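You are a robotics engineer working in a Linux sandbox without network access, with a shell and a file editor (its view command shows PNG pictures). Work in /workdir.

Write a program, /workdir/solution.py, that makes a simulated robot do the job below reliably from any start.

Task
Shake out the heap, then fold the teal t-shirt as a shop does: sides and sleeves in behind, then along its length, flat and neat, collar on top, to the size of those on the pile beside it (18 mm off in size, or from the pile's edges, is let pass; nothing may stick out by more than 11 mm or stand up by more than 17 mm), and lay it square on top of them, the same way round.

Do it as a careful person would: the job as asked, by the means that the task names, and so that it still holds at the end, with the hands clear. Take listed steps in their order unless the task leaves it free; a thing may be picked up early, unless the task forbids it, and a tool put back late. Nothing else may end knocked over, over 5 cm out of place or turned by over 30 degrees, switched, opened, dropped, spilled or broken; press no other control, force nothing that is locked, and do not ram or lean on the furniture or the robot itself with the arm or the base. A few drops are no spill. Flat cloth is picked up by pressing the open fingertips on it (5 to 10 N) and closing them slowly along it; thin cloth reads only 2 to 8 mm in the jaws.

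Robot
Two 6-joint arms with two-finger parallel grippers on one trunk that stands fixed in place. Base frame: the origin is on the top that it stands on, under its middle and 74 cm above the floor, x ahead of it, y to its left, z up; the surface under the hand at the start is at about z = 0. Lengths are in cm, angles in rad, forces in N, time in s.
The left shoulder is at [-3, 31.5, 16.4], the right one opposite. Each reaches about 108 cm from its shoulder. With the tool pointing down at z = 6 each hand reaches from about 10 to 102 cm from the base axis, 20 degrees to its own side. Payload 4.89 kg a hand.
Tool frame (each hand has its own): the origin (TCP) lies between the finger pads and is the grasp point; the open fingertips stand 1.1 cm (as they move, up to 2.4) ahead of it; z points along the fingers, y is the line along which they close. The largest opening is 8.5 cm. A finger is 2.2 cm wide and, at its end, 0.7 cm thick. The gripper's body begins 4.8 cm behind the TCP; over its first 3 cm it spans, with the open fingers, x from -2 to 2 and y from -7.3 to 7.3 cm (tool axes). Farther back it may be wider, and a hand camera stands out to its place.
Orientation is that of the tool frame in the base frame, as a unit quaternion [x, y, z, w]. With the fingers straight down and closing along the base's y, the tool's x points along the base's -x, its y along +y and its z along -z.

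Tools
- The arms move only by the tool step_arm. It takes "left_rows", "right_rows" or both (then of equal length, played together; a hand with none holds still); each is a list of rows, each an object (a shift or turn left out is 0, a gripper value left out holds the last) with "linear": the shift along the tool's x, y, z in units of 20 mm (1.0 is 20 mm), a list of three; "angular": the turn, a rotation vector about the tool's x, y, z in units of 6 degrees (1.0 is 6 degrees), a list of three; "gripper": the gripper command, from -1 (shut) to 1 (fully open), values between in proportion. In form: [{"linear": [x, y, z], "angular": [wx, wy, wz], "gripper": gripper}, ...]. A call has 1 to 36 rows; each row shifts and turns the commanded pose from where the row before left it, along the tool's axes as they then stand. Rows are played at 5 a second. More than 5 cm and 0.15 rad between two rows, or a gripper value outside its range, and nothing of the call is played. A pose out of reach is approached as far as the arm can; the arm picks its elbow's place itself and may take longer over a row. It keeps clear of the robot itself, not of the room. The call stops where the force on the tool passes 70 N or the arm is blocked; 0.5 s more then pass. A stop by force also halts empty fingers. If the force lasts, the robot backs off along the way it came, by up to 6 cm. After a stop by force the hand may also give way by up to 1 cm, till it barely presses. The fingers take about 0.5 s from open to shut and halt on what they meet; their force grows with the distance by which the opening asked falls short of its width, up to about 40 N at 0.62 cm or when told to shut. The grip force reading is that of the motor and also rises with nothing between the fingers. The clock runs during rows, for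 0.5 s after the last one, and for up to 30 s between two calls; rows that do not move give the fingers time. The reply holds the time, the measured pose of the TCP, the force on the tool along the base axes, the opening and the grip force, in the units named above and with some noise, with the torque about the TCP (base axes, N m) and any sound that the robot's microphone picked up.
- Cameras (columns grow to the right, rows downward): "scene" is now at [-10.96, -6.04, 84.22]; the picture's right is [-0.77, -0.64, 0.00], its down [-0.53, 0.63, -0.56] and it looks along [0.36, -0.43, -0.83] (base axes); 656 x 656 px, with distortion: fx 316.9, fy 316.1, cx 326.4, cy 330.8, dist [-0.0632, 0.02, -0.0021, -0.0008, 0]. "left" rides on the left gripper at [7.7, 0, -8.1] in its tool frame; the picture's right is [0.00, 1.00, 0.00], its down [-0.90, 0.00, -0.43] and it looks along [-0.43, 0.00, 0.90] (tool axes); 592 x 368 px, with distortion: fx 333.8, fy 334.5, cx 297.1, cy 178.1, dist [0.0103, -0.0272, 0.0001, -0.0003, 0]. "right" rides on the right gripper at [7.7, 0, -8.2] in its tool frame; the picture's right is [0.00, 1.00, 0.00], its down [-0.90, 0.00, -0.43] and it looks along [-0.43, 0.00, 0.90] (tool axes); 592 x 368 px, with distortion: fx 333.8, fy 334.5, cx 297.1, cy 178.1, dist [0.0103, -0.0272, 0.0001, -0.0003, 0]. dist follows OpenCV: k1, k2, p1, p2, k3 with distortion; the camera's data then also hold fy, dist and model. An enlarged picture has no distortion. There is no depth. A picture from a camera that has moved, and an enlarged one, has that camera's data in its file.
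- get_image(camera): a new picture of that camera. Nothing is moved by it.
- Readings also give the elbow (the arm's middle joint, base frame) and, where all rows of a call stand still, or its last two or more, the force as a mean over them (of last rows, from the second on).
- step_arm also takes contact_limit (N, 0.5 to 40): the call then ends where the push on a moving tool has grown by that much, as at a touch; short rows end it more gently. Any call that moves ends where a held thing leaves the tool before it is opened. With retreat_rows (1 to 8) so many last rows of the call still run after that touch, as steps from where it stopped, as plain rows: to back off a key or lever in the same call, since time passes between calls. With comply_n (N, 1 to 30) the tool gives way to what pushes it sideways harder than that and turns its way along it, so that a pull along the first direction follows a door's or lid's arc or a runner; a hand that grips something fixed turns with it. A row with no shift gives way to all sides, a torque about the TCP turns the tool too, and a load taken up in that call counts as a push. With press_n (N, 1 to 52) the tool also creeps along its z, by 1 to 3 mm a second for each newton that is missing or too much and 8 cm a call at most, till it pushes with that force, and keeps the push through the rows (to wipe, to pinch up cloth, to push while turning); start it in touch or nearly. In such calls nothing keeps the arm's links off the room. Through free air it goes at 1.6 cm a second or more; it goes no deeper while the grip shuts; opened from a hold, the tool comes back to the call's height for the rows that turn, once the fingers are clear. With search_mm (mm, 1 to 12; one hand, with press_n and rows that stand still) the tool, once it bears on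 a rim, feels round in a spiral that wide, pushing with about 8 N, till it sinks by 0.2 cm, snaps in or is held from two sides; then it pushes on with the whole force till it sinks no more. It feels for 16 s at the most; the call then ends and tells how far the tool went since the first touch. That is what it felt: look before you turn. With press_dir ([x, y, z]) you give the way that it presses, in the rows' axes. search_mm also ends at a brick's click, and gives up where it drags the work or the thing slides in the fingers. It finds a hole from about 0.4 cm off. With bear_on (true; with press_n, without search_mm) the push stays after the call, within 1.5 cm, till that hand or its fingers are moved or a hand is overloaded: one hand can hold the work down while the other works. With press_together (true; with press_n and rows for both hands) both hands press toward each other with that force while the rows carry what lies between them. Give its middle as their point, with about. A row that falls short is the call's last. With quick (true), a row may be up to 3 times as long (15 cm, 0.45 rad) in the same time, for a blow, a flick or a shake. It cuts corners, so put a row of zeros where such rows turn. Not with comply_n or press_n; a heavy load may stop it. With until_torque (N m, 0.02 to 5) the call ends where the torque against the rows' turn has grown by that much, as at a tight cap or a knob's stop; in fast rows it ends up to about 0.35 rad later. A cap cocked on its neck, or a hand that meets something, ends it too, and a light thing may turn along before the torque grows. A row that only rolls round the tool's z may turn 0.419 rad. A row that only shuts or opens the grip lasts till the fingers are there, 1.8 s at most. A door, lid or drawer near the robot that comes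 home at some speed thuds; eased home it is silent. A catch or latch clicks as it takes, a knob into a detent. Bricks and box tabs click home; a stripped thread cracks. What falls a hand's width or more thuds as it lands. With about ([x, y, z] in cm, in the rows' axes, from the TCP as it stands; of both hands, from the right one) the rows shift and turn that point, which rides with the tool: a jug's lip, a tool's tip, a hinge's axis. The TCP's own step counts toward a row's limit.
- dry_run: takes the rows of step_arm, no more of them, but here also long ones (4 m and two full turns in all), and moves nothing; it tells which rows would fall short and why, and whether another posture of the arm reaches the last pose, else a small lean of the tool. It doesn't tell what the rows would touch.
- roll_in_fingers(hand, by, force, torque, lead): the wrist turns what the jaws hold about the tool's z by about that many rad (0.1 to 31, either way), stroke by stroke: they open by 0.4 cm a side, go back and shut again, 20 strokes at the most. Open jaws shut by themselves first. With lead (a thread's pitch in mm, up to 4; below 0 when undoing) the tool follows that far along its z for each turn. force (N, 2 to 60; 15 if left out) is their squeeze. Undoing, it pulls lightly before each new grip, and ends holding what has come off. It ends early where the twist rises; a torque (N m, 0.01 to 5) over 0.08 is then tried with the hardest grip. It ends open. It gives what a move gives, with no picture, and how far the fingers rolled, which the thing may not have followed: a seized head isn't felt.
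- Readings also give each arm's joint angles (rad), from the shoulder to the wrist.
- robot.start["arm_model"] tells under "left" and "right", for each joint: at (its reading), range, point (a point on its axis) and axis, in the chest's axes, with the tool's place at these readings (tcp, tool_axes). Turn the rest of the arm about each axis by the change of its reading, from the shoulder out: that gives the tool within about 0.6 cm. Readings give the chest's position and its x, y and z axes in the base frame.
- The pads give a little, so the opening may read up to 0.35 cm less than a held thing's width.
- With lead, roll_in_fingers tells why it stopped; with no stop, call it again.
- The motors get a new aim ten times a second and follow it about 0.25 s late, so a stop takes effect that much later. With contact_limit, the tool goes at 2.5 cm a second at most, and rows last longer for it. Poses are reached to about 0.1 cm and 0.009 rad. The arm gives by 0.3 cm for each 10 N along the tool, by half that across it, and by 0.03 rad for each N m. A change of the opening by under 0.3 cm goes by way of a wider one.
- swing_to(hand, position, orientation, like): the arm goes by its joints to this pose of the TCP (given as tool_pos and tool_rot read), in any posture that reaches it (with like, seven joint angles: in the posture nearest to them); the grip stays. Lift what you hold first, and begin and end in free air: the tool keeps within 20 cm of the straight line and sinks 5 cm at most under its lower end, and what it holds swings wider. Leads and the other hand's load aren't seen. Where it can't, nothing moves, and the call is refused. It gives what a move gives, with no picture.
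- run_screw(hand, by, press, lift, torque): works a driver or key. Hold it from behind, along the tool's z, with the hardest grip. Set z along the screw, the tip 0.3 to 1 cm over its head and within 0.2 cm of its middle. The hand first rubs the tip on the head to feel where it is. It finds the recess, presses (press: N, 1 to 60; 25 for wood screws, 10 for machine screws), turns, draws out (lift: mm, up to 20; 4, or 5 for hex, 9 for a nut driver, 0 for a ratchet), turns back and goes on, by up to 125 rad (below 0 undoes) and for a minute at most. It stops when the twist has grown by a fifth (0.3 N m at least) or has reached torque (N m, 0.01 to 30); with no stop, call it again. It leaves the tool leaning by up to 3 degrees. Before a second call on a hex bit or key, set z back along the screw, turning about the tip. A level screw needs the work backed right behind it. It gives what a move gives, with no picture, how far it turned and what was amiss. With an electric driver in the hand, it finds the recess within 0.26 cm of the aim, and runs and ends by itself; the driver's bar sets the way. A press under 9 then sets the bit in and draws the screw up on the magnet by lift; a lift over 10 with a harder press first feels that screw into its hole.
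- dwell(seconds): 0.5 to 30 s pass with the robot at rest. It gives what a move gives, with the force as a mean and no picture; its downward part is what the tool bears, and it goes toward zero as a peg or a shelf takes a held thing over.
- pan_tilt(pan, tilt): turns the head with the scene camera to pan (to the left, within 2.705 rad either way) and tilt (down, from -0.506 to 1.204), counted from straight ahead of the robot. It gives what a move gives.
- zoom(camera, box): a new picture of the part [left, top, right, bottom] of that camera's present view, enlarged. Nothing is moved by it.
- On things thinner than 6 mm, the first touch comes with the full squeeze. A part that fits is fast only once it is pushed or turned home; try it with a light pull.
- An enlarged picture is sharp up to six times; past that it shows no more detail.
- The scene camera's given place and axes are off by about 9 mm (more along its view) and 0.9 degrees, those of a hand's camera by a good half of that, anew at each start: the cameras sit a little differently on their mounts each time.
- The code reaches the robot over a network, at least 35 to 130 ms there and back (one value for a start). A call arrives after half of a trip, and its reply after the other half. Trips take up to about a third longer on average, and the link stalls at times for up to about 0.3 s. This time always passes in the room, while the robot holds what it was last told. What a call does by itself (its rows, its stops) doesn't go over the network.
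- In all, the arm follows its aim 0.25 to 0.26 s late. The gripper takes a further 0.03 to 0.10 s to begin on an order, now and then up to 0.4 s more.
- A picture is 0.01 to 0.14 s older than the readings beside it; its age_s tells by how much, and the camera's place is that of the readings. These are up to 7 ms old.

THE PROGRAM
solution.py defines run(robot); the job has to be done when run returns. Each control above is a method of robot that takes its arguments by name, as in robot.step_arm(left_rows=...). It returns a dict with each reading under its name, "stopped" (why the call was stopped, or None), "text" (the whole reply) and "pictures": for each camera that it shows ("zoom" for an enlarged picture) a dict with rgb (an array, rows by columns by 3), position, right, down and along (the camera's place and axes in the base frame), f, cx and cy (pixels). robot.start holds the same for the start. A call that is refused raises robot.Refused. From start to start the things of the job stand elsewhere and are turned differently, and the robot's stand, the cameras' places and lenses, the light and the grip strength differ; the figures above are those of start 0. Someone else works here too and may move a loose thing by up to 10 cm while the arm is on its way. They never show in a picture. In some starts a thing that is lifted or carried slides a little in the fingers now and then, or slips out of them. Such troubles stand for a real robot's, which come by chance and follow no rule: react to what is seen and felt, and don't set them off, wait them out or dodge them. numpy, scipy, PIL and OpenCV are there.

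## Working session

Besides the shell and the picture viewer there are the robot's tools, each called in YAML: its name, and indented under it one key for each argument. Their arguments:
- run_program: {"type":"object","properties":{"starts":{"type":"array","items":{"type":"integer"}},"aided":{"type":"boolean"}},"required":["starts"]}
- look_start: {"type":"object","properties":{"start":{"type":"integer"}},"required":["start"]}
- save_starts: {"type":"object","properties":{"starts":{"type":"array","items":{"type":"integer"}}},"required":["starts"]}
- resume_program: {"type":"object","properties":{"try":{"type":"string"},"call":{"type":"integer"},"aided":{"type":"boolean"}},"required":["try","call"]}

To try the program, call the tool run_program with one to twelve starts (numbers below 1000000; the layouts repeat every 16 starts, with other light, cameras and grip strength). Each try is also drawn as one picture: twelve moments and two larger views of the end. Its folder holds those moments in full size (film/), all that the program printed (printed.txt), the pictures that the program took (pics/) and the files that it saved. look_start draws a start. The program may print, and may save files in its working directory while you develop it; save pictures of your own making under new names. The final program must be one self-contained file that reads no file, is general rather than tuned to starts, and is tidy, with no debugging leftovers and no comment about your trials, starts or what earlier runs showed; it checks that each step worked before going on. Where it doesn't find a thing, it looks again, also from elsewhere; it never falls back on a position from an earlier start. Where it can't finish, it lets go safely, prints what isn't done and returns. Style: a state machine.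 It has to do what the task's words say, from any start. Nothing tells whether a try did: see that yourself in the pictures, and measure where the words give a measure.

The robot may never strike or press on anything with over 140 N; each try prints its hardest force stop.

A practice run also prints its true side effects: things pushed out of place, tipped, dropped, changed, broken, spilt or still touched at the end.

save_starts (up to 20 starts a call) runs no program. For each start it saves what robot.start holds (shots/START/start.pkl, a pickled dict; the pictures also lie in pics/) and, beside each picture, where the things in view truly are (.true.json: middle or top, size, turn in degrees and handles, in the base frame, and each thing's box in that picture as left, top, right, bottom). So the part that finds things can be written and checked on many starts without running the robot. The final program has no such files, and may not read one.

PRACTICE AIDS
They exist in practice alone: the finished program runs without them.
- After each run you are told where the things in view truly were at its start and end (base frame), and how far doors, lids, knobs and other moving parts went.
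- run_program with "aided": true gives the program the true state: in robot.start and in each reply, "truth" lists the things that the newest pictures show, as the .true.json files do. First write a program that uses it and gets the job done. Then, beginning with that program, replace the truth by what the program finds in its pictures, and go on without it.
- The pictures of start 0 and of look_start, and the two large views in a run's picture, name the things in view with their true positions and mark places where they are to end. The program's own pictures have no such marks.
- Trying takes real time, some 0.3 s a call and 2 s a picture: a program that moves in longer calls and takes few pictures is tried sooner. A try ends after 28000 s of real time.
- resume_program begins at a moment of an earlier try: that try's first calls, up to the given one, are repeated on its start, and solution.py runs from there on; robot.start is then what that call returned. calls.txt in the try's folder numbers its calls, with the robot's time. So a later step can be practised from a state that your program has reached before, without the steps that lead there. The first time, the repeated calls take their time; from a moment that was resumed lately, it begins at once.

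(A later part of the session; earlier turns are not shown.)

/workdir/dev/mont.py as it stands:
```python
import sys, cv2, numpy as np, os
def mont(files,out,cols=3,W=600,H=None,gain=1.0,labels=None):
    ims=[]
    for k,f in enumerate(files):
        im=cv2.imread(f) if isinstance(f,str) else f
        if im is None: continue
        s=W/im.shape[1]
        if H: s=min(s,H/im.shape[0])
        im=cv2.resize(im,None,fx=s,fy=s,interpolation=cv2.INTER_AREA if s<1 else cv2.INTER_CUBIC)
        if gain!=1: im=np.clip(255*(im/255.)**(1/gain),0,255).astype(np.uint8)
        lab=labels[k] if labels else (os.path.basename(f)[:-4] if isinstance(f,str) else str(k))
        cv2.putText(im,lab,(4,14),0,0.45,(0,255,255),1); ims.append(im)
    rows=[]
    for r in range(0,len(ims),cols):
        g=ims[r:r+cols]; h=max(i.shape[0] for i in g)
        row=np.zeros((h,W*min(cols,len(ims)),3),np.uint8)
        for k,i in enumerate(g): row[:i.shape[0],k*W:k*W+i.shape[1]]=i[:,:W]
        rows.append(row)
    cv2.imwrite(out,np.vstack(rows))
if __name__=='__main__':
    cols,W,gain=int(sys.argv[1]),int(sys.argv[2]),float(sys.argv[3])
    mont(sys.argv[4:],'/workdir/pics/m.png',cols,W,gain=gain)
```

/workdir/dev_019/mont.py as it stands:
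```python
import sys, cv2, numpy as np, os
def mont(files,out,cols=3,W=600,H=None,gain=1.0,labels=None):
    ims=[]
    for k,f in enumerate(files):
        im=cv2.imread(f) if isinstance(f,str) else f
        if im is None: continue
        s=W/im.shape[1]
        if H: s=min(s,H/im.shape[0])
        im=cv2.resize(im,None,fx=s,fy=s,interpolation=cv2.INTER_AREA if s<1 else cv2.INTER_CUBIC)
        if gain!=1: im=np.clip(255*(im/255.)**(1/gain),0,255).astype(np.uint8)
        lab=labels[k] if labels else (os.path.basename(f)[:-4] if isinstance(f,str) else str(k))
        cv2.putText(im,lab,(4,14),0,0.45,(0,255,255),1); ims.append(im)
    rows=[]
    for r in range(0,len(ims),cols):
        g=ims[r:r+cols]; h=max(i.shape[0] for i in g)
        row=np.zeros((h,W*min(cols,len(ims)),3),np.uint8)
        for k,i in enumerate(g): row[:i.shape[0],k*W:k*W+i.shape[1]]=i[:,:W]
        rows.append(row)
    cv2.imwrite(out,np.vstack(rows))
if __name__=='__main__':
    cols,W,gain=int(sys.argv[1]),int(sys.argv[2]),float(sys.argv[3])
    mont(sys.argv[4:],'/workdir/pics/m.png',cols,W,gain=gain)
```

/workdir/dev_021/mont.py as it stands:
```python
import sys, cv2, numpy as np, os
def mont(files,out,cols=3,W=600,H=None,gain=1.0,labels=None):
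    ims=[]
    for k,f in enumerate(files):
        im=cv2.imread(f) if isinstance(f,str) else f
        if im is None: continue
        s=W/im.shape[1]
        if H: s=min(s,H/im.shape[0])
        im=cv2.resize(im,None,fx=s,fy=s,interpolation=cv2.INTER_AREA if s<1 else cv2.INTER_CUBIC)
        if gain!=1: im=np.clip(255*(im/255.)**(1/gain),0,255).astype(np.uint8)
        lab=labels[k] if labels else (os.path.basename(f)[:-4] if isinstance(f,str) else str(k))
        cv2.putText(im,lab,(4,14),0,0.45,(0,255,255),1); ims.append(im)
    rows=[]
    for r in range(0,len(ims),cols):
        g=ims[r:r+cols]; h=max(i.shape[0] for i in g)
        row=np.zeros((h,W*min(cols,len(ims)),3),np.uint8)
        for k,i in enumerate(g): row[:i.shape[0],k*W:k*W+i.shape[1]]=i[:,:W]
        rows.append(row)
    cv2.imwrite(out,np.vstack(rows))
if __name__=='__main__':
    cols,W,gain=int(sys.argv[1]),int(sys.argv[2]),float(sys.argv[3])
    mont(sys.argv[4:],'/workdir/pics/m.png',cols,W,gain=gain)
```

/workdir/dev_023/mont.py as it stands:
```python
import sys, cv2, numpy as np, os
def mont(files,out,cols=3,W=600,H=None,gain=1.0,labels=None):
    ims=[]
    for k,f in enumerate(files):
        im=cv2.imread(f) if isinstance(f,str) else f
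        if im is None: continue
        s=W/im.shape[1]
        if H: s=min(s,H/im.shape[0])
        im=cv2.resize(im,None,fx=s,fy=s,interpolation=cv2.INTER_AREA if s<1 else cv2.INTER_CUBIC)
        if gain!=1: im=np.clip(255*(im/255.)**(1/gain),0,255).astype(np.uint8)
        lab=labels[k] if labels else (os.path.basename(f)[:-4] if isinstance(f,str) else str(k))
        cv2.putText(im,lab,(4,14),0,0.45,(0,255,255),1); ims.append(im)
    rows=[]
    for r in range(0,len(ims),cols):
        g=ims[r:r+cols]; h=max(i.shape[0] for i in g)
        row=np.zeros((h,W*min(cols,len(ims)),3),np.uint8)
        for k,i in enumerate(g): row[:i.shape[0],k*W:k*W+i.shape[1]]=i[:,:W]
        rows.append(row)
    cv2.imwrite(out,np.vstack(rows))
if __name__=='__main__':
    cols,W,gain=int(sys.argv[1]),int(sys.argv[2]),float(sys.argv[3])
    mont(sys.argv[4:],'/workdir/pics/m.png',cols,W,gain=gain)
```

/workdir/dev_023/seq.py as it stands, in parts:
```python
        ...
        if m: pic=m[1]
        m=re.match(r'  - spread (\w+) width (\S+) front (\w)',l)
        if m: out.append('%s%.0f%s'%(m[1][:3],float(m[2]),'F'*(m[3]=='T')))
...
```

```bash
cd /workdir && cat dev/seq.py | head -30; python3 dev/seq.py 030 | cut -c1-250; for s in 60 61 62 65 67 68 71 154 155; do echo == $s; grep 'pic .*inspect\|- flat\|smoothed\|- spread' runs/030_start$s/log.txt | sed 's/   pic //; s/_inspect_s #[0-9]*//; s/  - flat.*faults//; s/  - smoothed/ sm/; s/  - spread/ |/; s/width //; s/ front.*//' | tr '\n' ' ' | sed 's/  */ /g' ; echo; done
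```

```text
import sys,re,glob
for d in sorted(glob.glob('/workdir/runs/%s_start*'%sys.argv[1])):
    out=[];pic=''
    for l in open(d+'/log.txt'):
        m=re.match(r'   pic (\d+)_(inspect|overview)',l)
        if m: pic=m[1]
        m=re.match(r'  - spread (\w+) width (\S+) front (\w)',l)
        if m: out.append('%s%.0f%s'%(m[1][:3],float(m[2]),'F'*(m[3]=='T')))
        m=re.match(r'>>   misfit flat (\S+), folded once (\S+)',l)
        if m: out.append('[%s %s/%s]'%(pic,m[1],m[2]))
        m=re.match(r'>> (\d+) s: (shake_out|fold_first|recover|stack|change|give|fini)',l)
        if m: out.append(m[2][:5].upper())
    print(d[-2:] if d[-3]=='t' else d[-3:],' '.join(out))
154 SHAKE SHAKE cor57 RECOV [015 2.89/0.13] cuf53 [019 2.15/0.92] hem34F CHANG hem33 [027 0.39/0.22] cuf44 [031 1.95/0.05] hem33 [035 0.18/0.12] [038 0.31/0.06] [041 0.32/0.08] hem34 [045 1.79/0.67] SHAKE RECOV [048 3.60/0.76] SHAKE cor49 [053 2.62/0
155 SHAKE SHAKE cor54 RECOV [015 3.62/0.84] SHAKE cor42F [020 3.68/0.70] SHAKE RECOV [023 4.29/1.52] SHAKE cor44 [028 3.35/1.01] SHAKE cor49F [033 1.65/0.24] sid39 [037 1.35/0.49] hem32F RECOV [041 2.59/0.94] SHAKE cor57 [046 2.73/0.06] cuf53 [050 1.
60 SHAKE SHAKE cor54 [016 2.82/0.33] sid39 [020 1.21/0.66] hem30 [024 1.10/0.40] [027 0.78/0.41] hem33 [031 0.72/0.32] [034 0.49/0.29] [037 0.47/0.27] cuf44 [041 2.10/0.11] hem34 [045 0.53/0.16] [048 0.17/0.07] FOLD_ RECOV STACK RECOV GIVE
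61 SHAKE SHAKE cor58 [015 2.82/0.12] cuf53 [019 2.45/0.11] hem34 [023 0.42/0.16] [026 0.71/0.30] [029 0.60/0.18] hem33 [033 0.45/0.24] FOLD_ RECOV STACK FINI
62 SHAKE SHAKE cor45 [015 3.51/0.22] sid36F [019 0.91/0.38] hem33F CHANG hem33 [027 0.57/0.14] [030 0.83/0.29] [033 0.76/0.23] hem29 [037 3.03/0.66] SHAKE cor52 [042 2.74/0.08] cuf49 [046 2.17/0.07] hem31 [050 0.24/0.09] [053 0.24/0.08] FOLD_ STACK F
63 SHAKE SHAKE cor54 [015 2.82/0.93] SHAKE cor52 [020 3.20/0.35] hem22F [024 2.96/0.77] SHAKE cor52F [029 3.06/0.25] hem33F CHANG hem30 [037 1.76/0.42] hem29 [041 1.70/0.42] sid39 [045 1.21/0.39] hem32F CHANG RECOV RECOV SHAKE SHAKE cor54F [061 2.73/
64 SHAKE SHAKE cor47 [015 3.29/0.22] sid40 [019 0.97/0.45] hem32 [023 0.28/0.15] FOLD_ STACK FINI
65 SHAKE SHAKE cor45 [015 3.31/0.18] sid39F [019 0.80/0.29] hem35F CHANG hem34 [027 0.54/0.27] cuf48 [031 1.79/0.06] hem33 [035 0.40/0.09] [038 0.53/0.24] [041 0.50/0.17] cuf52 [045 2.01/0.82] hem32 [049 0.41/0.20] [052 0.34/0.13] [055 0.41/0.14] hem
66 SHAKE SHAKE cor50 [015 3.64/0.27] sid39F [019 2.95/1.01] SHAKE cor53 [024 2.49/0.49] cuf52 [028 2.19/0.10] hem34F CHANG hem31 [036 0.36/0.17] FOLD_ STACK FINI
67 SHAKE SHAKE cor53 [015 2.42/0.12] cuf52 [019 2.18/0.07] hem33 [023 0.41/0.13] [026 0.95/0.40] [029 0.99/0.38] hem31 [033 0.48/0.21] FOLD_ STACK FINI
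68 SHAKE SHAKE cor58 [017 2.80/0.10] cuf53 [021 2.28/0.12] hem33 [025 0.27/0.20] [028 0.30/0.08] [031 0.53/0.14] hem33 [035 0.57/0.27] [038 0.52/0.32] FOLD_ RECOV SHAKE SHAKE cor51 [062 2.82/0.05] hem31 [066 1.33/0.50] [069 1.24/0.63] [072 1.26/0.63]
71 SHAKE SHAKE cor54F [015 3.36/0.63] sid39 [019 0.55/0.34] hem29 [023 0.62/0.19] [026 0.50/0.29] [029 0.56/0.30] hem28 [033 0.40/0.16] FOLD_ STACK FINI
== 60
 | corners 53.87 016 | side 39.19 020 | hem 30.40 024 [ 0.95 -1.02 1.6 1.25 -0.16] sm 30.52 40.90 027 | hem 32.58 031 [ 0.12 -0.92 1.57 1.29 -0.36] sm 32.18 39.99 034 [-0.14 -0.09 0.78 0.27 -0.49] sm 38.81 42.78 037 [-0.25 -0.24 1.11 0.51 -0.42] | cuff 44.43 041 | hem 34.46 045 [-0.09 -1.21 -0.13 0.05 1.48] sm 38.68 51.91 048 [-0.35 -0.83 -0.29 -1.04 -0.65] 
== 61
 | corners 58.03 015 | cuff 52.91 019 | hem 34.03 023 [ 0.07 -0.62 0.14 -0.45 -0.4 ] sm 43.12 51.35 026 [-0.14 -0.57 3.53 0.42 -0.47] sm 47.43 51.83 029 [-0.01 -0.52 3.13 0.36 -0.46] | hem 33.36 033 [-0.99 -1.05 -0.25 -0.79 -0.39] 
== 62
 | corners 44.63 015 | side 36.04 019 | hem 33.34 | hem 32.55 027 [ 0.33 -1.25 -0.48 -0.77 1.56] sm 37.82 51.99 030 [ 0.32 -0.97 3.56 -0.72 -0.13] sm 48.42 51.98 033 [ 0.38 -0.88 3.46 -0.84 -0.4 ] | hem 29.34 037 | corners 52.02 042 | cuff 48.60 046 | hem 31.25 050 [-0.46 -1.06 -1.07 -0.74 0.3 ] sm 42.24 52.14 053 [-0.79 -0.49 0.46 -0.75 -0.29] 
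== 65
 | corners 44.55 015 | side 39.25 019 | hem 34.90 | hem 34.23 027 | cuff 47.61 031 | hem 32.88 035 [ 0.16 -1.31 -1.53 -1.13 1.09] sm 41.34 51.90 038 [-0.87 -0.48 1.22 -1.24 0.37] sm 47.78 52.01 041 [-0.86 -0.57 1.41 -0.87 0.25] | cuff 51.77 045 | hem 31.87 049 [-0.7 -1.41 -1.72 -1.3 0.57] sm 38.49 50.10 052 [-0.63 -0.39 0.9 -0.14 0.05] sm 47.09 51.93 055 [-0.71 -0.26 1.09 -0.34 -0.15] | hem 33.76 
== 67
 | corners 53.47 015 | cuff 51.99 019 | hem 33.18 023 [-0.06 -0.94 -0.49 -0.35 0.52] sm 41.15 51.92 026 [-0.72 -0.66 4.22 -0.97 -0.13] sm 47.42 52.05 029 [-0.69 -0.69 4.47 -1.26 0.12] | hem 31.18 033 [-0.41 -1.22 -0.49 -0.49 -0.22] 
== 68
 | corners 58.21 017 | cuff 52.94 021 | hem 32.71 025 [-0.05 -0.54 0.27 -0.24 -0.31] sm 46.51 52.04 028 [-0.51 -0.19 0.81 0.43 -0.55] sm 48.68 52.03 031 [-0.38 -0.23 2.21 -0.49 -0.57] | hem 32.87 035 [ 0.21 -1.07 0.02 -0.65 -0.65] sm 35.99 40.89 038 [-0.44 -0.95 0.62 -0.85 -0.54] 052 | corners 50.92 062 | hem 30.90 066 [ 1.91 0.42 1.11 -0.5 -0.18] sm 34.74 41.64 069 [ 0.94 1.14 1.93 -0.12 -0.56] sm 37.78 42.57 072 [ 2.16 -0.63 2.98 0.82 -0.54] | side 39.01 076 | hem 33.57 080 [-0.38 -1.08 0.1 -0.31 -0.48] sm 38.37 43.92 
== 71
 | corners 54.31 015 | side 39.33 019 | hem 29.01 023 [ 0.71 -1. -0.18 -0.27 1.76] sm 37.21 46.43 026 [ 0.54 -0.46 1.02 0.17 -0.52] sm 42.76 46.88 029 [ 0.47 -0.56 1.31 0.07 -0.16] | hem 27.93 033 [-0.28 -1.18 -0.91 -0.81 -0.3 ] 
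== 154
 | corners 57.08 015 | cuff 53.32 019 | hem 33.52 | hem 33.25 027 | cuff 44.45 031 | hem 33.03 035 [-0.71 -1.45 0.05 0.05 -0.27] sm 43.68 51.84 038 [-1. -0.33 0.71 -1.14 -0.47] sm 48.25 51.99 041 [-0.99 -0.56 0.89 -0.74 -0.44] | hem 34.06 045 048 | corners 48.58 053 | hem 28.78 057 | hem 33.77 061 [ 0.37 -0.96 -0.65 -1.18 0.6 ] 
== 155
 | corners 54.08 015 | corners 41.76 020 023 | corners 44.34 028 | corners 49.33 033 | side 38.81 037 | hem 32.06 041 | corners 57.47 046 | cuff 52.90 050 | hem 32.06 054 [-0.86 -1.39 -1.38 -0.52 0.62] 057 [-0.95 -1.26 -1.19 -0.37 1.41] 060 [-0.9 -1.22 -1.21 -0.4 2.89] | cuff 42.64 
```

```bash
cd /workdir && r=runs/030_start; python3 dev/ov.py pics/m.png 8 68 -32 32 0.17 0.5 4 ${r}61/023_*.pkl ${r}61/026_*.pkl ${r}61/029_*.pkl ${r}61/033_*.pkl ${r}62/027_*.pkl ${r}62/030_*.pkl ${r}62/050_*.pkl ${r}62/053_*.pkl ${r}67/023_*.pkl ${r}67/026_*.pkl ${r}65/035_*.pkl ${r}65/038_*.pkl; cat dev/ov.py | head -20
```

```text
# ov.py out x0 x1 y0 y1 res z cols files...
import sys,pickle,numpy as np,cv2
exec(open('/workdir/dev/p0_head.py').read()); exec(open('/workdir/dev/p1_see.py').read())
sys.path.insert(0,'/workdir/dev'); from mont import mont
def ortho(p,x0,x1,y0,y1,res,z):
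    P=Plan((x0,y0),(x1,y1),res); im=P.view(p,z)[::-1,::-1,::-1].copy(); im=np.clip(255*(im/255.)**(1/1.3),0,255).astype(np.uint8)
    for x in range(int(np.ceil(x0/5))*5,int(x1),5):
        for y in range(int(np.ceil(y0/5))*5,int(y1),5): cv2.circle(im,(int((y1-y)/res),int((x1-x)/res)),1,(255,255,255) if x%10 or y%10 else (0,0,255),-1)
    return im
if __name__=='__main__':
    a=list(map(float,sys.argv[2:8])); F=sys.argv[9:]; ims=[ortho(pickle.load(open(f,'rb')),*a) for f in F]
    mont(ims,'/workdir/pics/%s.png'%sys.argv[1],int(sys.argv[8]),ims[0].shape[1],labels=[f.split('/')[-2][:3]+f.split('start')[-1][:-4] for f in F])
```

View /workdir/pics/m.png

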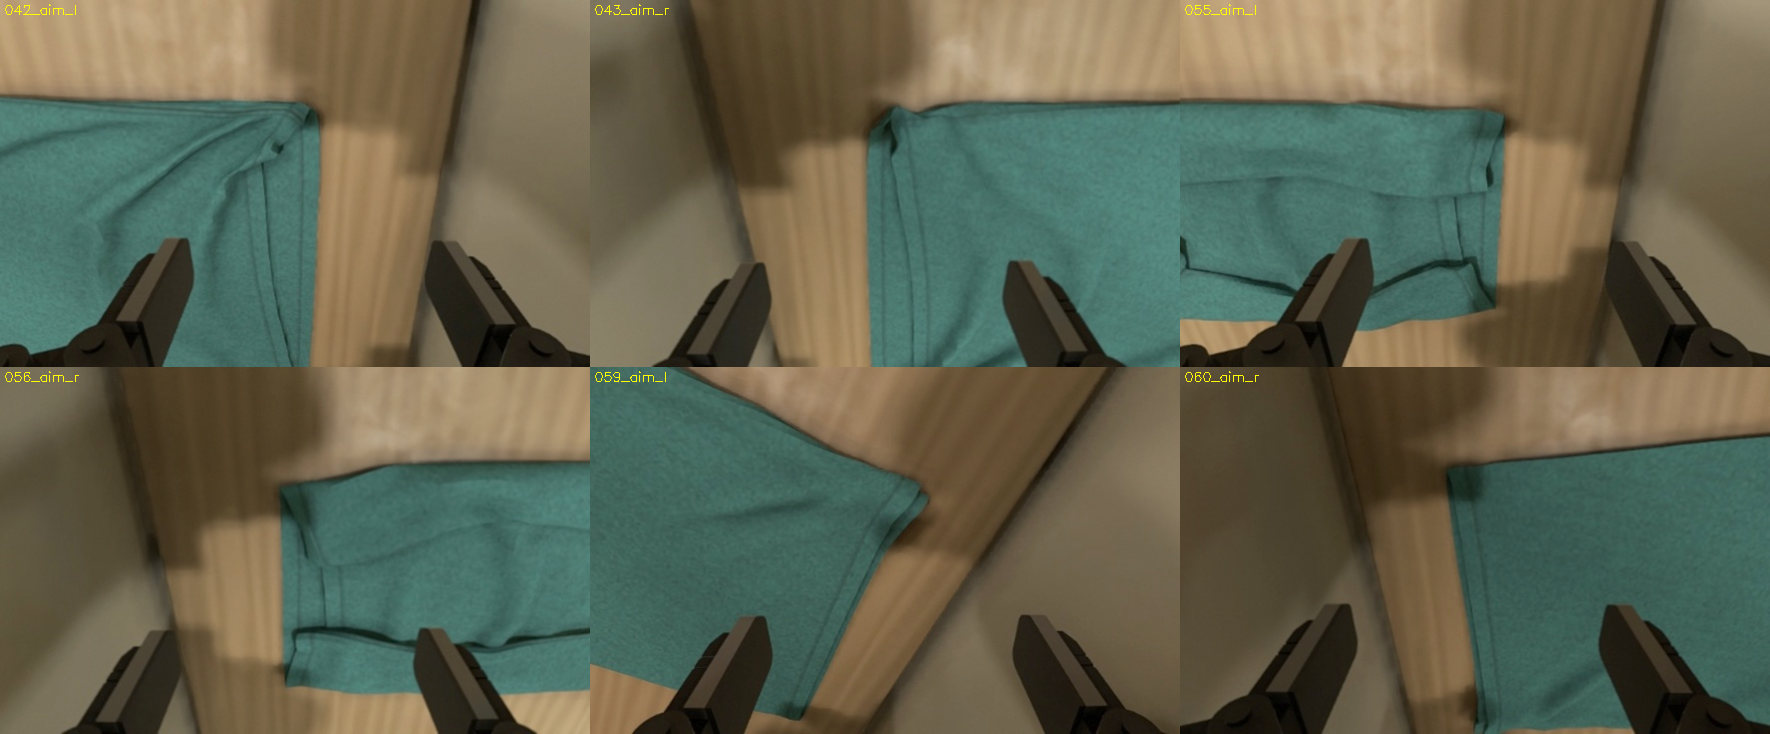

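```bash
cd /workdir && rm -f pics/pics/m.png.png; r=runs/030_start; python3 dev/ov.py m 8 68 -32 32 0.17 0.5 4 ${r}61/023_*.pkl ${r}61/026_*.pkl ${r}61/029_*.pkl ${r}61/033_*.pkl ${r}62/027_*.pkl ${r}62/030_*.pkl ${r}62/050_*.pkl ${r}62/053_*.pkl ${r}67/023_*.pkl ${r}67/026_*.pkl ${r}65/035_*.pkl ${r}65/038_*.pkl
```

```text
(no output)
```

View /workdir/pics/m.png

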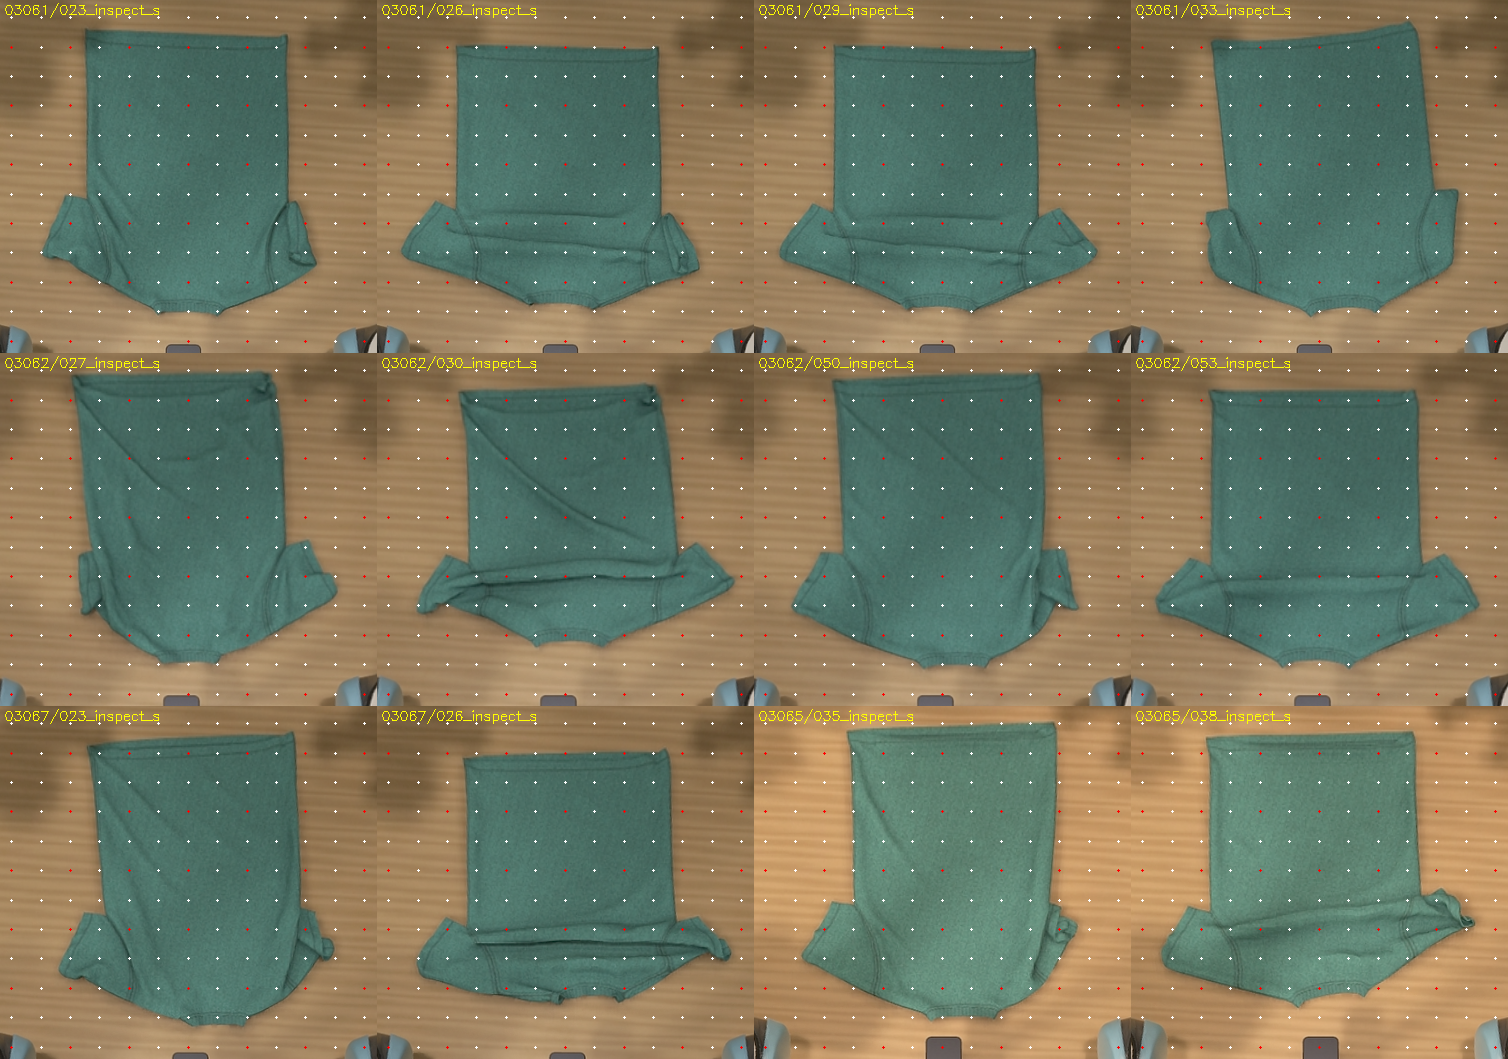

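```bash
cd /workdir && cat dev/t8.py; for s in 60 61 62 64 66 67 71; do echo == $s; grep 'T measure teal\|T piece teal\|overhang\|T end\|T measure folded o' runs/030_start$s/log.txt | cut -c1-150 | tail -n +2| grep -v 'end folded g'; done; python3 dev/t8.py m 030 60 61 62 64 66 67 71
```

```text
# plan views of the stack with the pile's true outline: t8.py out RUN starts...
import sys,glob,pickle,os; sys.path.insert(0,'/workdir'); sys.path.insert(0,'/workdir/dev'); os.chdir('/tmp')
from solution import *
from mont import mont
ims=[];lab=[]
for s in sys.argv[3:]:
    d='/workdir/runs/%s_start%s/'%(sys.argv[2],s)
    for pf in sorted(glob.glob(d+'*profile_l.pkl')):
      n=int(os.path.basename(pf)[:3]); row=[]
      for k in (1,2):
        p=pickle.load(open(glob.glob(d+'%03d_*.pkl'%(n+k))[0],'rb')); T=[t for t in p['truth'] if 'orange' in t['name']][0]
        c=np.array(T['centre'][:2]); a=np.radians(T['yaw']+90)
        plan=Plan.around((0,0),16,0.08); plan.xy=turned(plan.xy,a)+c
        im=np.ascontiguousarray(plan.view(p,5.2)[::-1,::-1,::-1]); im=np.clip(im*(120/np.median(im[150:250,150:250,1])),0,255).astype(np.uint8)
        px=lambda x,y:(int((16-y)/.08),int((16-x)/.08))
        cv2.rectangle(im,px(12.2,10.75),px(-12.2,-10.75),(0,0,255),1); cv2.rectangle(im,px(14,12.55),px(-14,-12.55),(255,0,0),1)
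        row.append(im)
      for r,im in enumerate(row): ims.append(im); lab.append('%s %d'%(s,r))
mont(ims,'/workdir/pics/%s.png'%sys.argv[1],4,400,labels=lab)
== 60
  T measure teal t-shirt [27.7,3.1,1.4] [[36.3,14.0,1.5],[14.0,11.9,2.4],[16.3,-6.5,1.3],[38.5,-6.5,1.7]] 4.0
  T measure folded orang [39.6,-20.0,3.1] [21.5,24.4,2.1] -92.0 0 [2.1,4.1]
  T piece teal t-shirt [27.7,3.1,1.4] [[36.3,14.0,1.5],[14.0,11.9,2.4],[16.3,-6.5,1.3],[38.5,-6.5,1.7]] 4.0
  T measure teal t-shirt [39.5,-18.9,5.0] [[49.2,-5.7,0.2],[28.2,-9.4,5.0],[28.5,-29.3,5.7],[50.8,-29.4,6.1]] 7.3
  T measure folded orang [39.6,-20.0,3.1] [21.5,24.4,2.1] -92.0 0 [2.1,4.1]
  - collar 0.78 overhang [2.57 0.16]
  T measure teal t-shirt [39.3,-19.3,5.0] [[48.5,-5.4,1.1],[28.1,-9.6,5.1],[28.3,-29.7,5.8],[50.6,-29.9,6.1]] 7.3
  T measure folded orang [39.5,-20.2,3.1] [21.5,24.4,2.1] -92.0 0 [2.1,4.1]
  - collar 0.77 overhang [2.86 0.54]
== 61
  T measure teal t-shirt [28.4,-4.1,1.2] [[37.1,8.2,2.1],[13.0,3.9,0.6],[17.6,-15.2,1.1],[40.6,-12.9,2.1]] 3.7
  T measure folded orang [38.8,-28.1,3.1] [21.5,24.4,2.1] -91.0 0 [2.1,4.1]
  T piece teal t-shirt [28.4,-4.1,1.2] [[37.1,8.2,2.1],[13.0,3.9,0.6],[17.6,-15.2,1.1],[40.6,-12.9,2.1]] 3.7
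  T measure teal t-shirt [38.4,-28.9,5.2] [[50.9,-15.6,4.2],[27.9,-18.0,5.5],[27.2,-38.8,6.3],[49.0,-40.4,3.5]] 7.2
  T measure folded orang [38.7,-28.1,3.1] [21.5,24.4,2.1] -91.0 0 [2.1,4.1]
  - collar 0.73 overhang [1.78 1.26]
  T measure teal t-shirt [38.4,-28.9,5.2] [[51.0,-16.8,5.4],[27.9,-18.0,5.5],[27.2,-38.8,6.3],[49.8,-39.4,5.5]] 7.2
  T measure folded orang [38.7,-28.1,3.1] [21.5,24.4,2.1] -91.0 0 [2.1,4.1]
  - collar 0.74 overhang [1.06 1.14]
  T end teal t-shirt [18.5,-63.3,5.2] [[30.1,-49.9,4.5],[7.2,-53.1,5.6],[8.0,-74.0,6.4],[30.6,-73.0,5.2]] 7.1
  T end folded orang [18.8,-62.2,3.1] [21.5,24.4,2.1] -86.0 0 [2.1,4.1]
== 62
  T measure teal t-shirt [25.8,0.0,1.4] [[35.8,10.5,1.9],[13.5,8.1,1.3],[11.4,-9.6,2.2],[35.2,-10.0,1.7]] 4.6
  T measure folded orang [37.6,-22.5,3.1] [21.5,24.4,2.1] -92.0 0 [2.1,4.1]
  T piece teal t-shirt [25.8,0.0,1.4] [[35.8,10.5,1.9],[13.5,8.1,1.3],[11.4,-9.6,2.2],[35.2,-10.0,1.7]] 4.6
  T measure teal t-shirt [37.4,-21.8,5.1] [[46.8,-9.7,0.9],[25.4,-13.1,5.8],[27.6,-32.7,5.8],[49.0,-32.6,5.5]] 7.4
  T measure folded orang [37.5,-22.5,3.1] [21.5,24.4,2.1] -92.0 0 [2.1,4.1]
  - collar 0.74 overhang [2.12 0.28]
  T measure teal t-shirt [37.3,-22.0,5.0] [[46.9,-10.0,1.7],[25.4,-13.3,5.9],[27.5,-32.9,5.8],[48.9,-33.0,2.3]] 7.4
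  T measure folded orang [37.6,-22.7,3.1] [21.5,24.4,2.1] -92.0 0 [2.1,4.1]
  - collar 0.74 overhang [1.72 0.45]
  T end teal t-shirt [18.4,-72.0,5.0] [[26.5,-58.8,1.4],[5.7,-64.5,5.9],[9.7,-83.9,5.8],[30.5,-82.7,1.5]] 7.4
  T end folded orang [18.7,-72.8,3.1] [21.5,24.4,2.1] -87.0 0 [2.1,4.1]
== 64
  T measure teal t-shirt [26.5,-0.7,1.2] [[37.0,9.1,1.7],[12.3,6.9,0.3],[13.4,-11.1,0.6],[37.4,-10.0,2.2]] 3.6
  T measure folded orang [37.7,-23.1,3.1] [21.5,24.4,2.1] -90.0 0 [2.1,4.1]
  T piece teal t-shirt [26.5,-0.7,1.2] [[37.0,9.1,1.7],[12.3,6.9,0.3],[13.4,-11.1,0.6],[37.4,-10.0,2.2]] 3.6
  T measure teal t-shirt [36.2,-23.1,5.3] [[48.3,-12.1,3.6],[25.5,-13.8,5.6],[26.5,-33.7,5.3],[49.6,-33.8,4.4]] 7.4
  T measure folded orang [37.7,-23.1,3.1] [21.5,24.4,2.1] -90.0 0 [2.1,4.1]
  - collar 0.76 overhang [ 1.13 -0.09]
  T measure teal t-shirt [36.2,-23.3,5.3] [[48.2,-12.7,3.5],[25.6,-13.9,5.7],[26.3,-33.8,5.3],[49.4,-34.1,4.4]] 7.4
  T measure folded orang [37.6,-23.3,3.1] [21.5,24.4,2.1] -91.0 0 [2.1,4.1]
  - collar 0.74 overhang [ 0.89 -0.01]
  T end teal t-shirt [20.9,-65.9,5.3] [[33.1,-55.3,3.6],[10.3,-56.5,5.7],[11.0,-76.4,5.3],[33.9,-76.9,4.3]] 7.3
  T end folded orang [22.3,-66.0,3.1] [21.5,24.4,2.1] -91.0 0 [2.1,4.1]
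== 66
  T measure teal t-shirt [26.4,-0.4,1.3] [[35.6,10.7,0.9],[10.7,6.8,1.2],[16.5,-10.7,0.6],[37.4,-10.3,1.2]] 4.8
  T measure folded orang [38.8,-24.0,3.1] [21.5,24.4,2.1] -90.0 0 [2.1,4.1]
  T piece teal t-shirt [26.4,-0.4,1.3] [[35.6,10.7,0.9],[10.7,6.8,1.2],[16.5,-10.7,0.6],[37.4,-10.3,1.2]] 4.8
  T measure teal t-shirt [38.0,-24.6,5.6] [[51.2,-12.6,3.2],[28.0,-14.2,6.2],[26.7,-33.7,5.7],[49.1,-35.0,6.3]] 7.9
  T measure folded orang [38.7,-24.0,3.1] [21.5,24.4,2.1] -90.0 0 [2.1,4.1]
  - collar 0.75 overhang [0.7  0.91]
  T measure teal t-shirt [38.0,-24.6,5.6] [[51.1,-12.6,3.7],[28.0,-14.2,6.2],[26.7,-33.7,5.7],[49.1,-34.9,6.2]] 8.0
  T measure folded orang [38.7,-24.0,3.1] [21.5,24.4,2.1] -90.0 0 [2.1,4.1]
  - collar 0.74 overhang [0.53 0.85]
  T end teal t-shirt [18.4,-67.2,5.6] [[30.7,-54.2,3.5],[7.8,-57.5,6.2],[8.5,-77.8,5.3],[30.2,-76.8,6.2]] 8.0
  T end folded orang [19.1,-65.9,3.1] [21.5,24.4,2.1] -85.0 0 [2.1,4.1]
== 67
  T measure teal t-shirt [27.3,3.0,1.3] [[15.1,14.0,1.1],[12.2,-4.7,1.4],[37.0,-7.6,2.2],[38.4,11.5,2.7]] 3.8
  T measure folded orang [38.1,-21.0,3.1] [21.5,24.4,2.1] -91.0 0 [2.1,4.1]
  T piece teal t-shirt [27.3,3.0,1.3] [[15.1,14.0,1.1],[12.2,-4.7,1.4],[37.0,-7.6,2.2],[38.4,11.5,2.7]] 3.8
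  T measure teal t-shirt [37.6,-20.8,5.3] [[48.1,-8.9,3.5],[26.7,-11.1,5.9],[27.0,-30.8,5.0],[50.9,-31.7,3.9]] 7.3
  T measure folded orang [38.1,-21.1,3.1] [21.5,24.4,2.1] -91.0 0 [2.1,4.1]
  - collar 0.68 overhang [ 1.46 -0.08]
  T measure teal t-shirt [37.4,-20.9,5.3] [[48.1,-9.5,3.5],[26.7,-11.1,5.9],[26.7,-30.7,5.0],[50.7,-31.9,4.1]] 7.3
  T measure folded orang [38.0,-21.1,3.1] [21.5,24.4,2.1] -92.0 0 [2.1,4.1]
  - collar 0.68 overhang [0.97 0.05]
  T end teal t-shirt [23.7,-64.3,5.3] [[34.5,-52.7,3.9],[13.2,-54.3,5.9],[12.9,-74.0,5.0],[36.8,-75.6,3.8]] 7.4
  T end folded orang [24.4,-64.2,3.1] [21.5,24.4,2.1] -92.0 0 [2.1,4.1]
== 71
  T measure teal t-shirt [28.1,0.2,1.4] [[16.9,8.7,0.4],[15.1,-8.1,1.6],[38.5,-10.4,0.8],[38.7,9.7,1.6]] 6.6
  T measure folded orang [38.1,-22.8,3.1] [21.5,24.4,2.1] -91.0 0 [2.1,4.1]
  T piece teal t-shirt [28.1,0.2,1.4] [[16.9,8.7,0.4],[15.1,-8.1,1.6],[38.5,-10.4,0.8],[38.7,9.7,1.6]] 6.6
  T measure teal t-shirt [37.7,-24.1,5.3] [[27.5,-13.6,4.9],[26.4,-33.5,6.1],[47.8,-35.4,3.3],[46.8,-10.6,3.5]] 7.1
  T measure folded orang [38.1,-22.8,3.1] [21.5,24.4,2.1] -91.0 0 [2.1,4.1]
  - collar 0.72 overhang [1.34 1.27]
  T measure teal t-shirt [37.7,-23.9,5.3] [[27.5,-13.4,4.9],[26.4,-33.4,6.1],[48.1,-35.0,3.1],[46.7,-10.3,3.6]] 7.1
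  T measure folded orang [38.1,-22.7,3.1] [21.5,24.4,2.1] -91.0 0 [2.1,4.1]
  - collar 0.72 overhang [1.53 1.39]
  T end teal t-shirt [16.7,-70.7,5.2] [[25.0,-56.5,3.7],[5.9,-60.7,5.1],[5.8,-80.8,5.8],[27.3,-81.0,2.6]] 7.2
  T end folded orang [16.9,-68.9,3.1] [21.5,24.4,2.1] -86.0 0 [2.1,4.1]
```

View /workdir/pics/m.png

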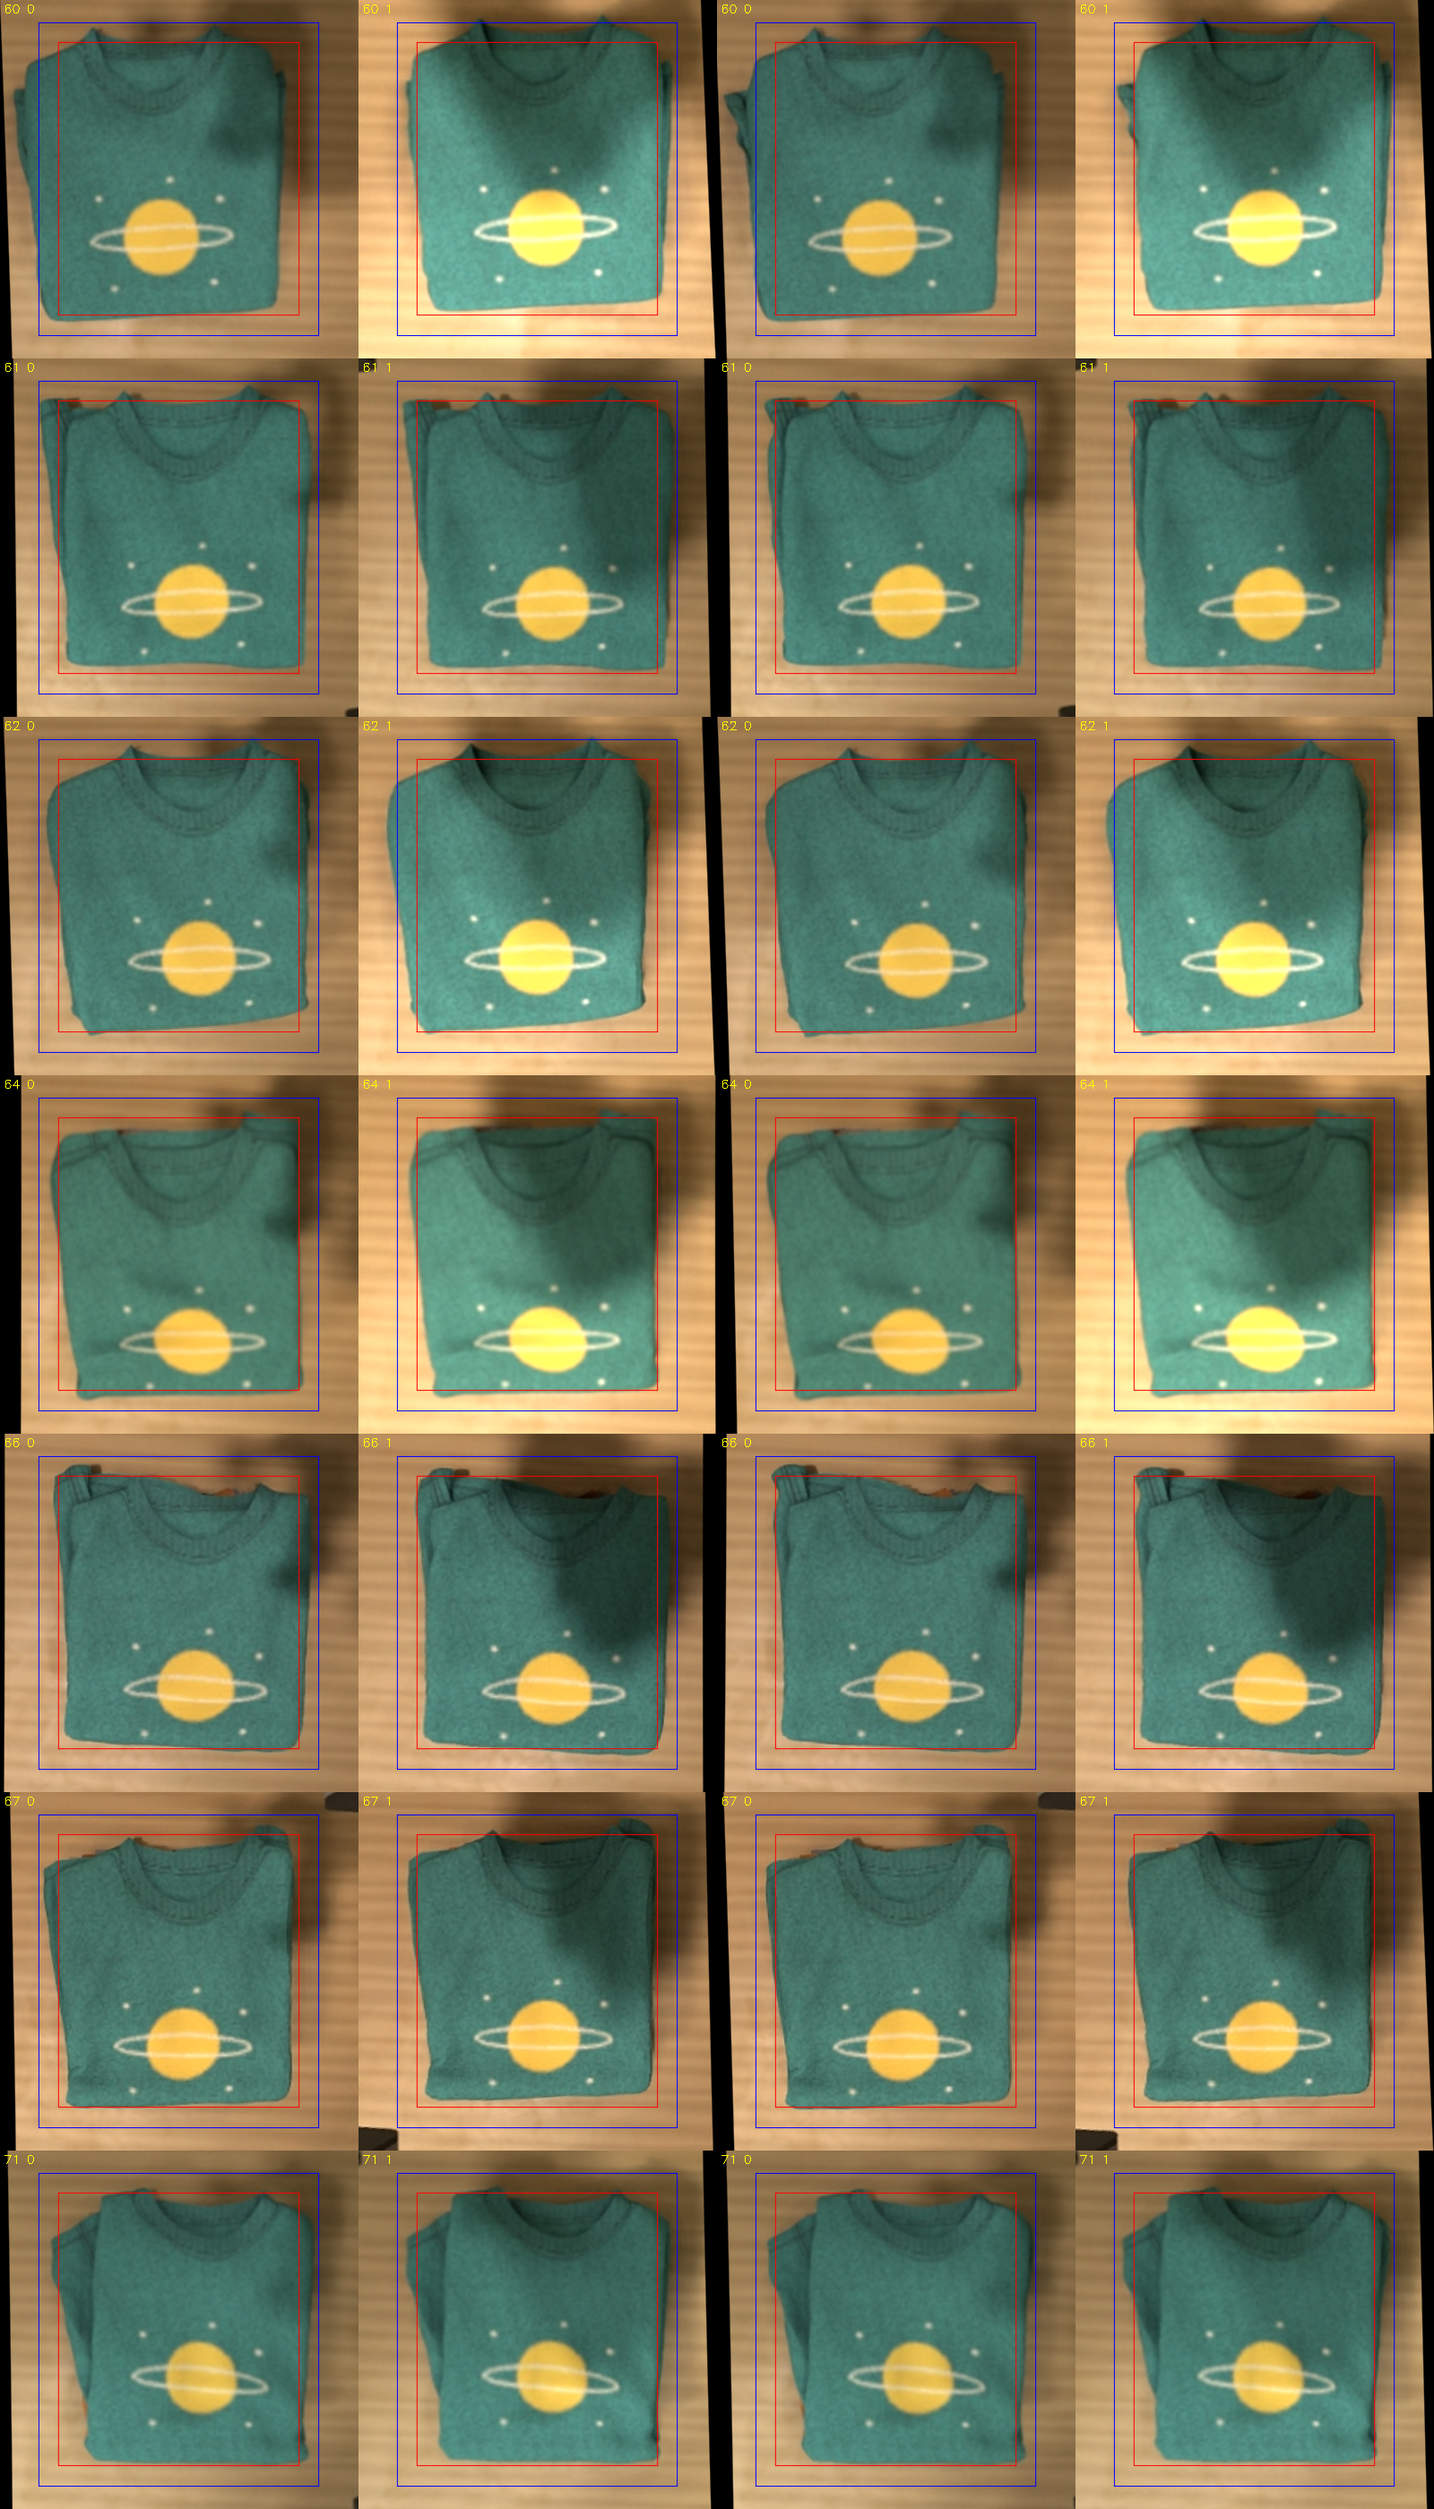

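```bash
cd /workdir && ls runs/030_start62/ | grep jpg | tail -32 | tr '\n' ' '; F=""; for s in 62 71 61; do d=runs/030_start$s; F="$F $(ls $d/*stack_pinch*.jpg | head -1) $(ls $d/*stack_stack*.jpg | head -1) $(ls $d/*stack_release*.jpg | head -1) $(ls $d/*profile*.jpg | head -1)"; done; python3 dev/mont.py 4 480 1.3 $F
```

```text
053_inspect_s.jpg 054_aim_r.jpg 055_aim_l.jpg 056_overview_s.jpg 057_overview_s.jpg 058_aim_l.jpg 059_aim_r.jpg 060_overview_s.jpg 061_overview_s.jpg 062_aim_l.jpg 063_aim_r.jpg 064_aim_l.jpg 065_aim_r.jpg 066_overview_s.jpg 067_above_r.jpg 068_above_r.jpg 069_above_r.jpg 070_overview_s.jpg 071_aim_l.jpg 072_aim_r.jpg 073_stack_pinch_s.jpg 074_stack_stack_s.jpg 075_stack_release_s.jpg 076_profile_l.jpg 077_above_r.jpg 078_above_r.jpg 079_profile_l.jpg 080_above_r.jpg 081_above_r.jpg 082_above_r.jpg 083_above_r.jpg 084_end_r.jpg 
```

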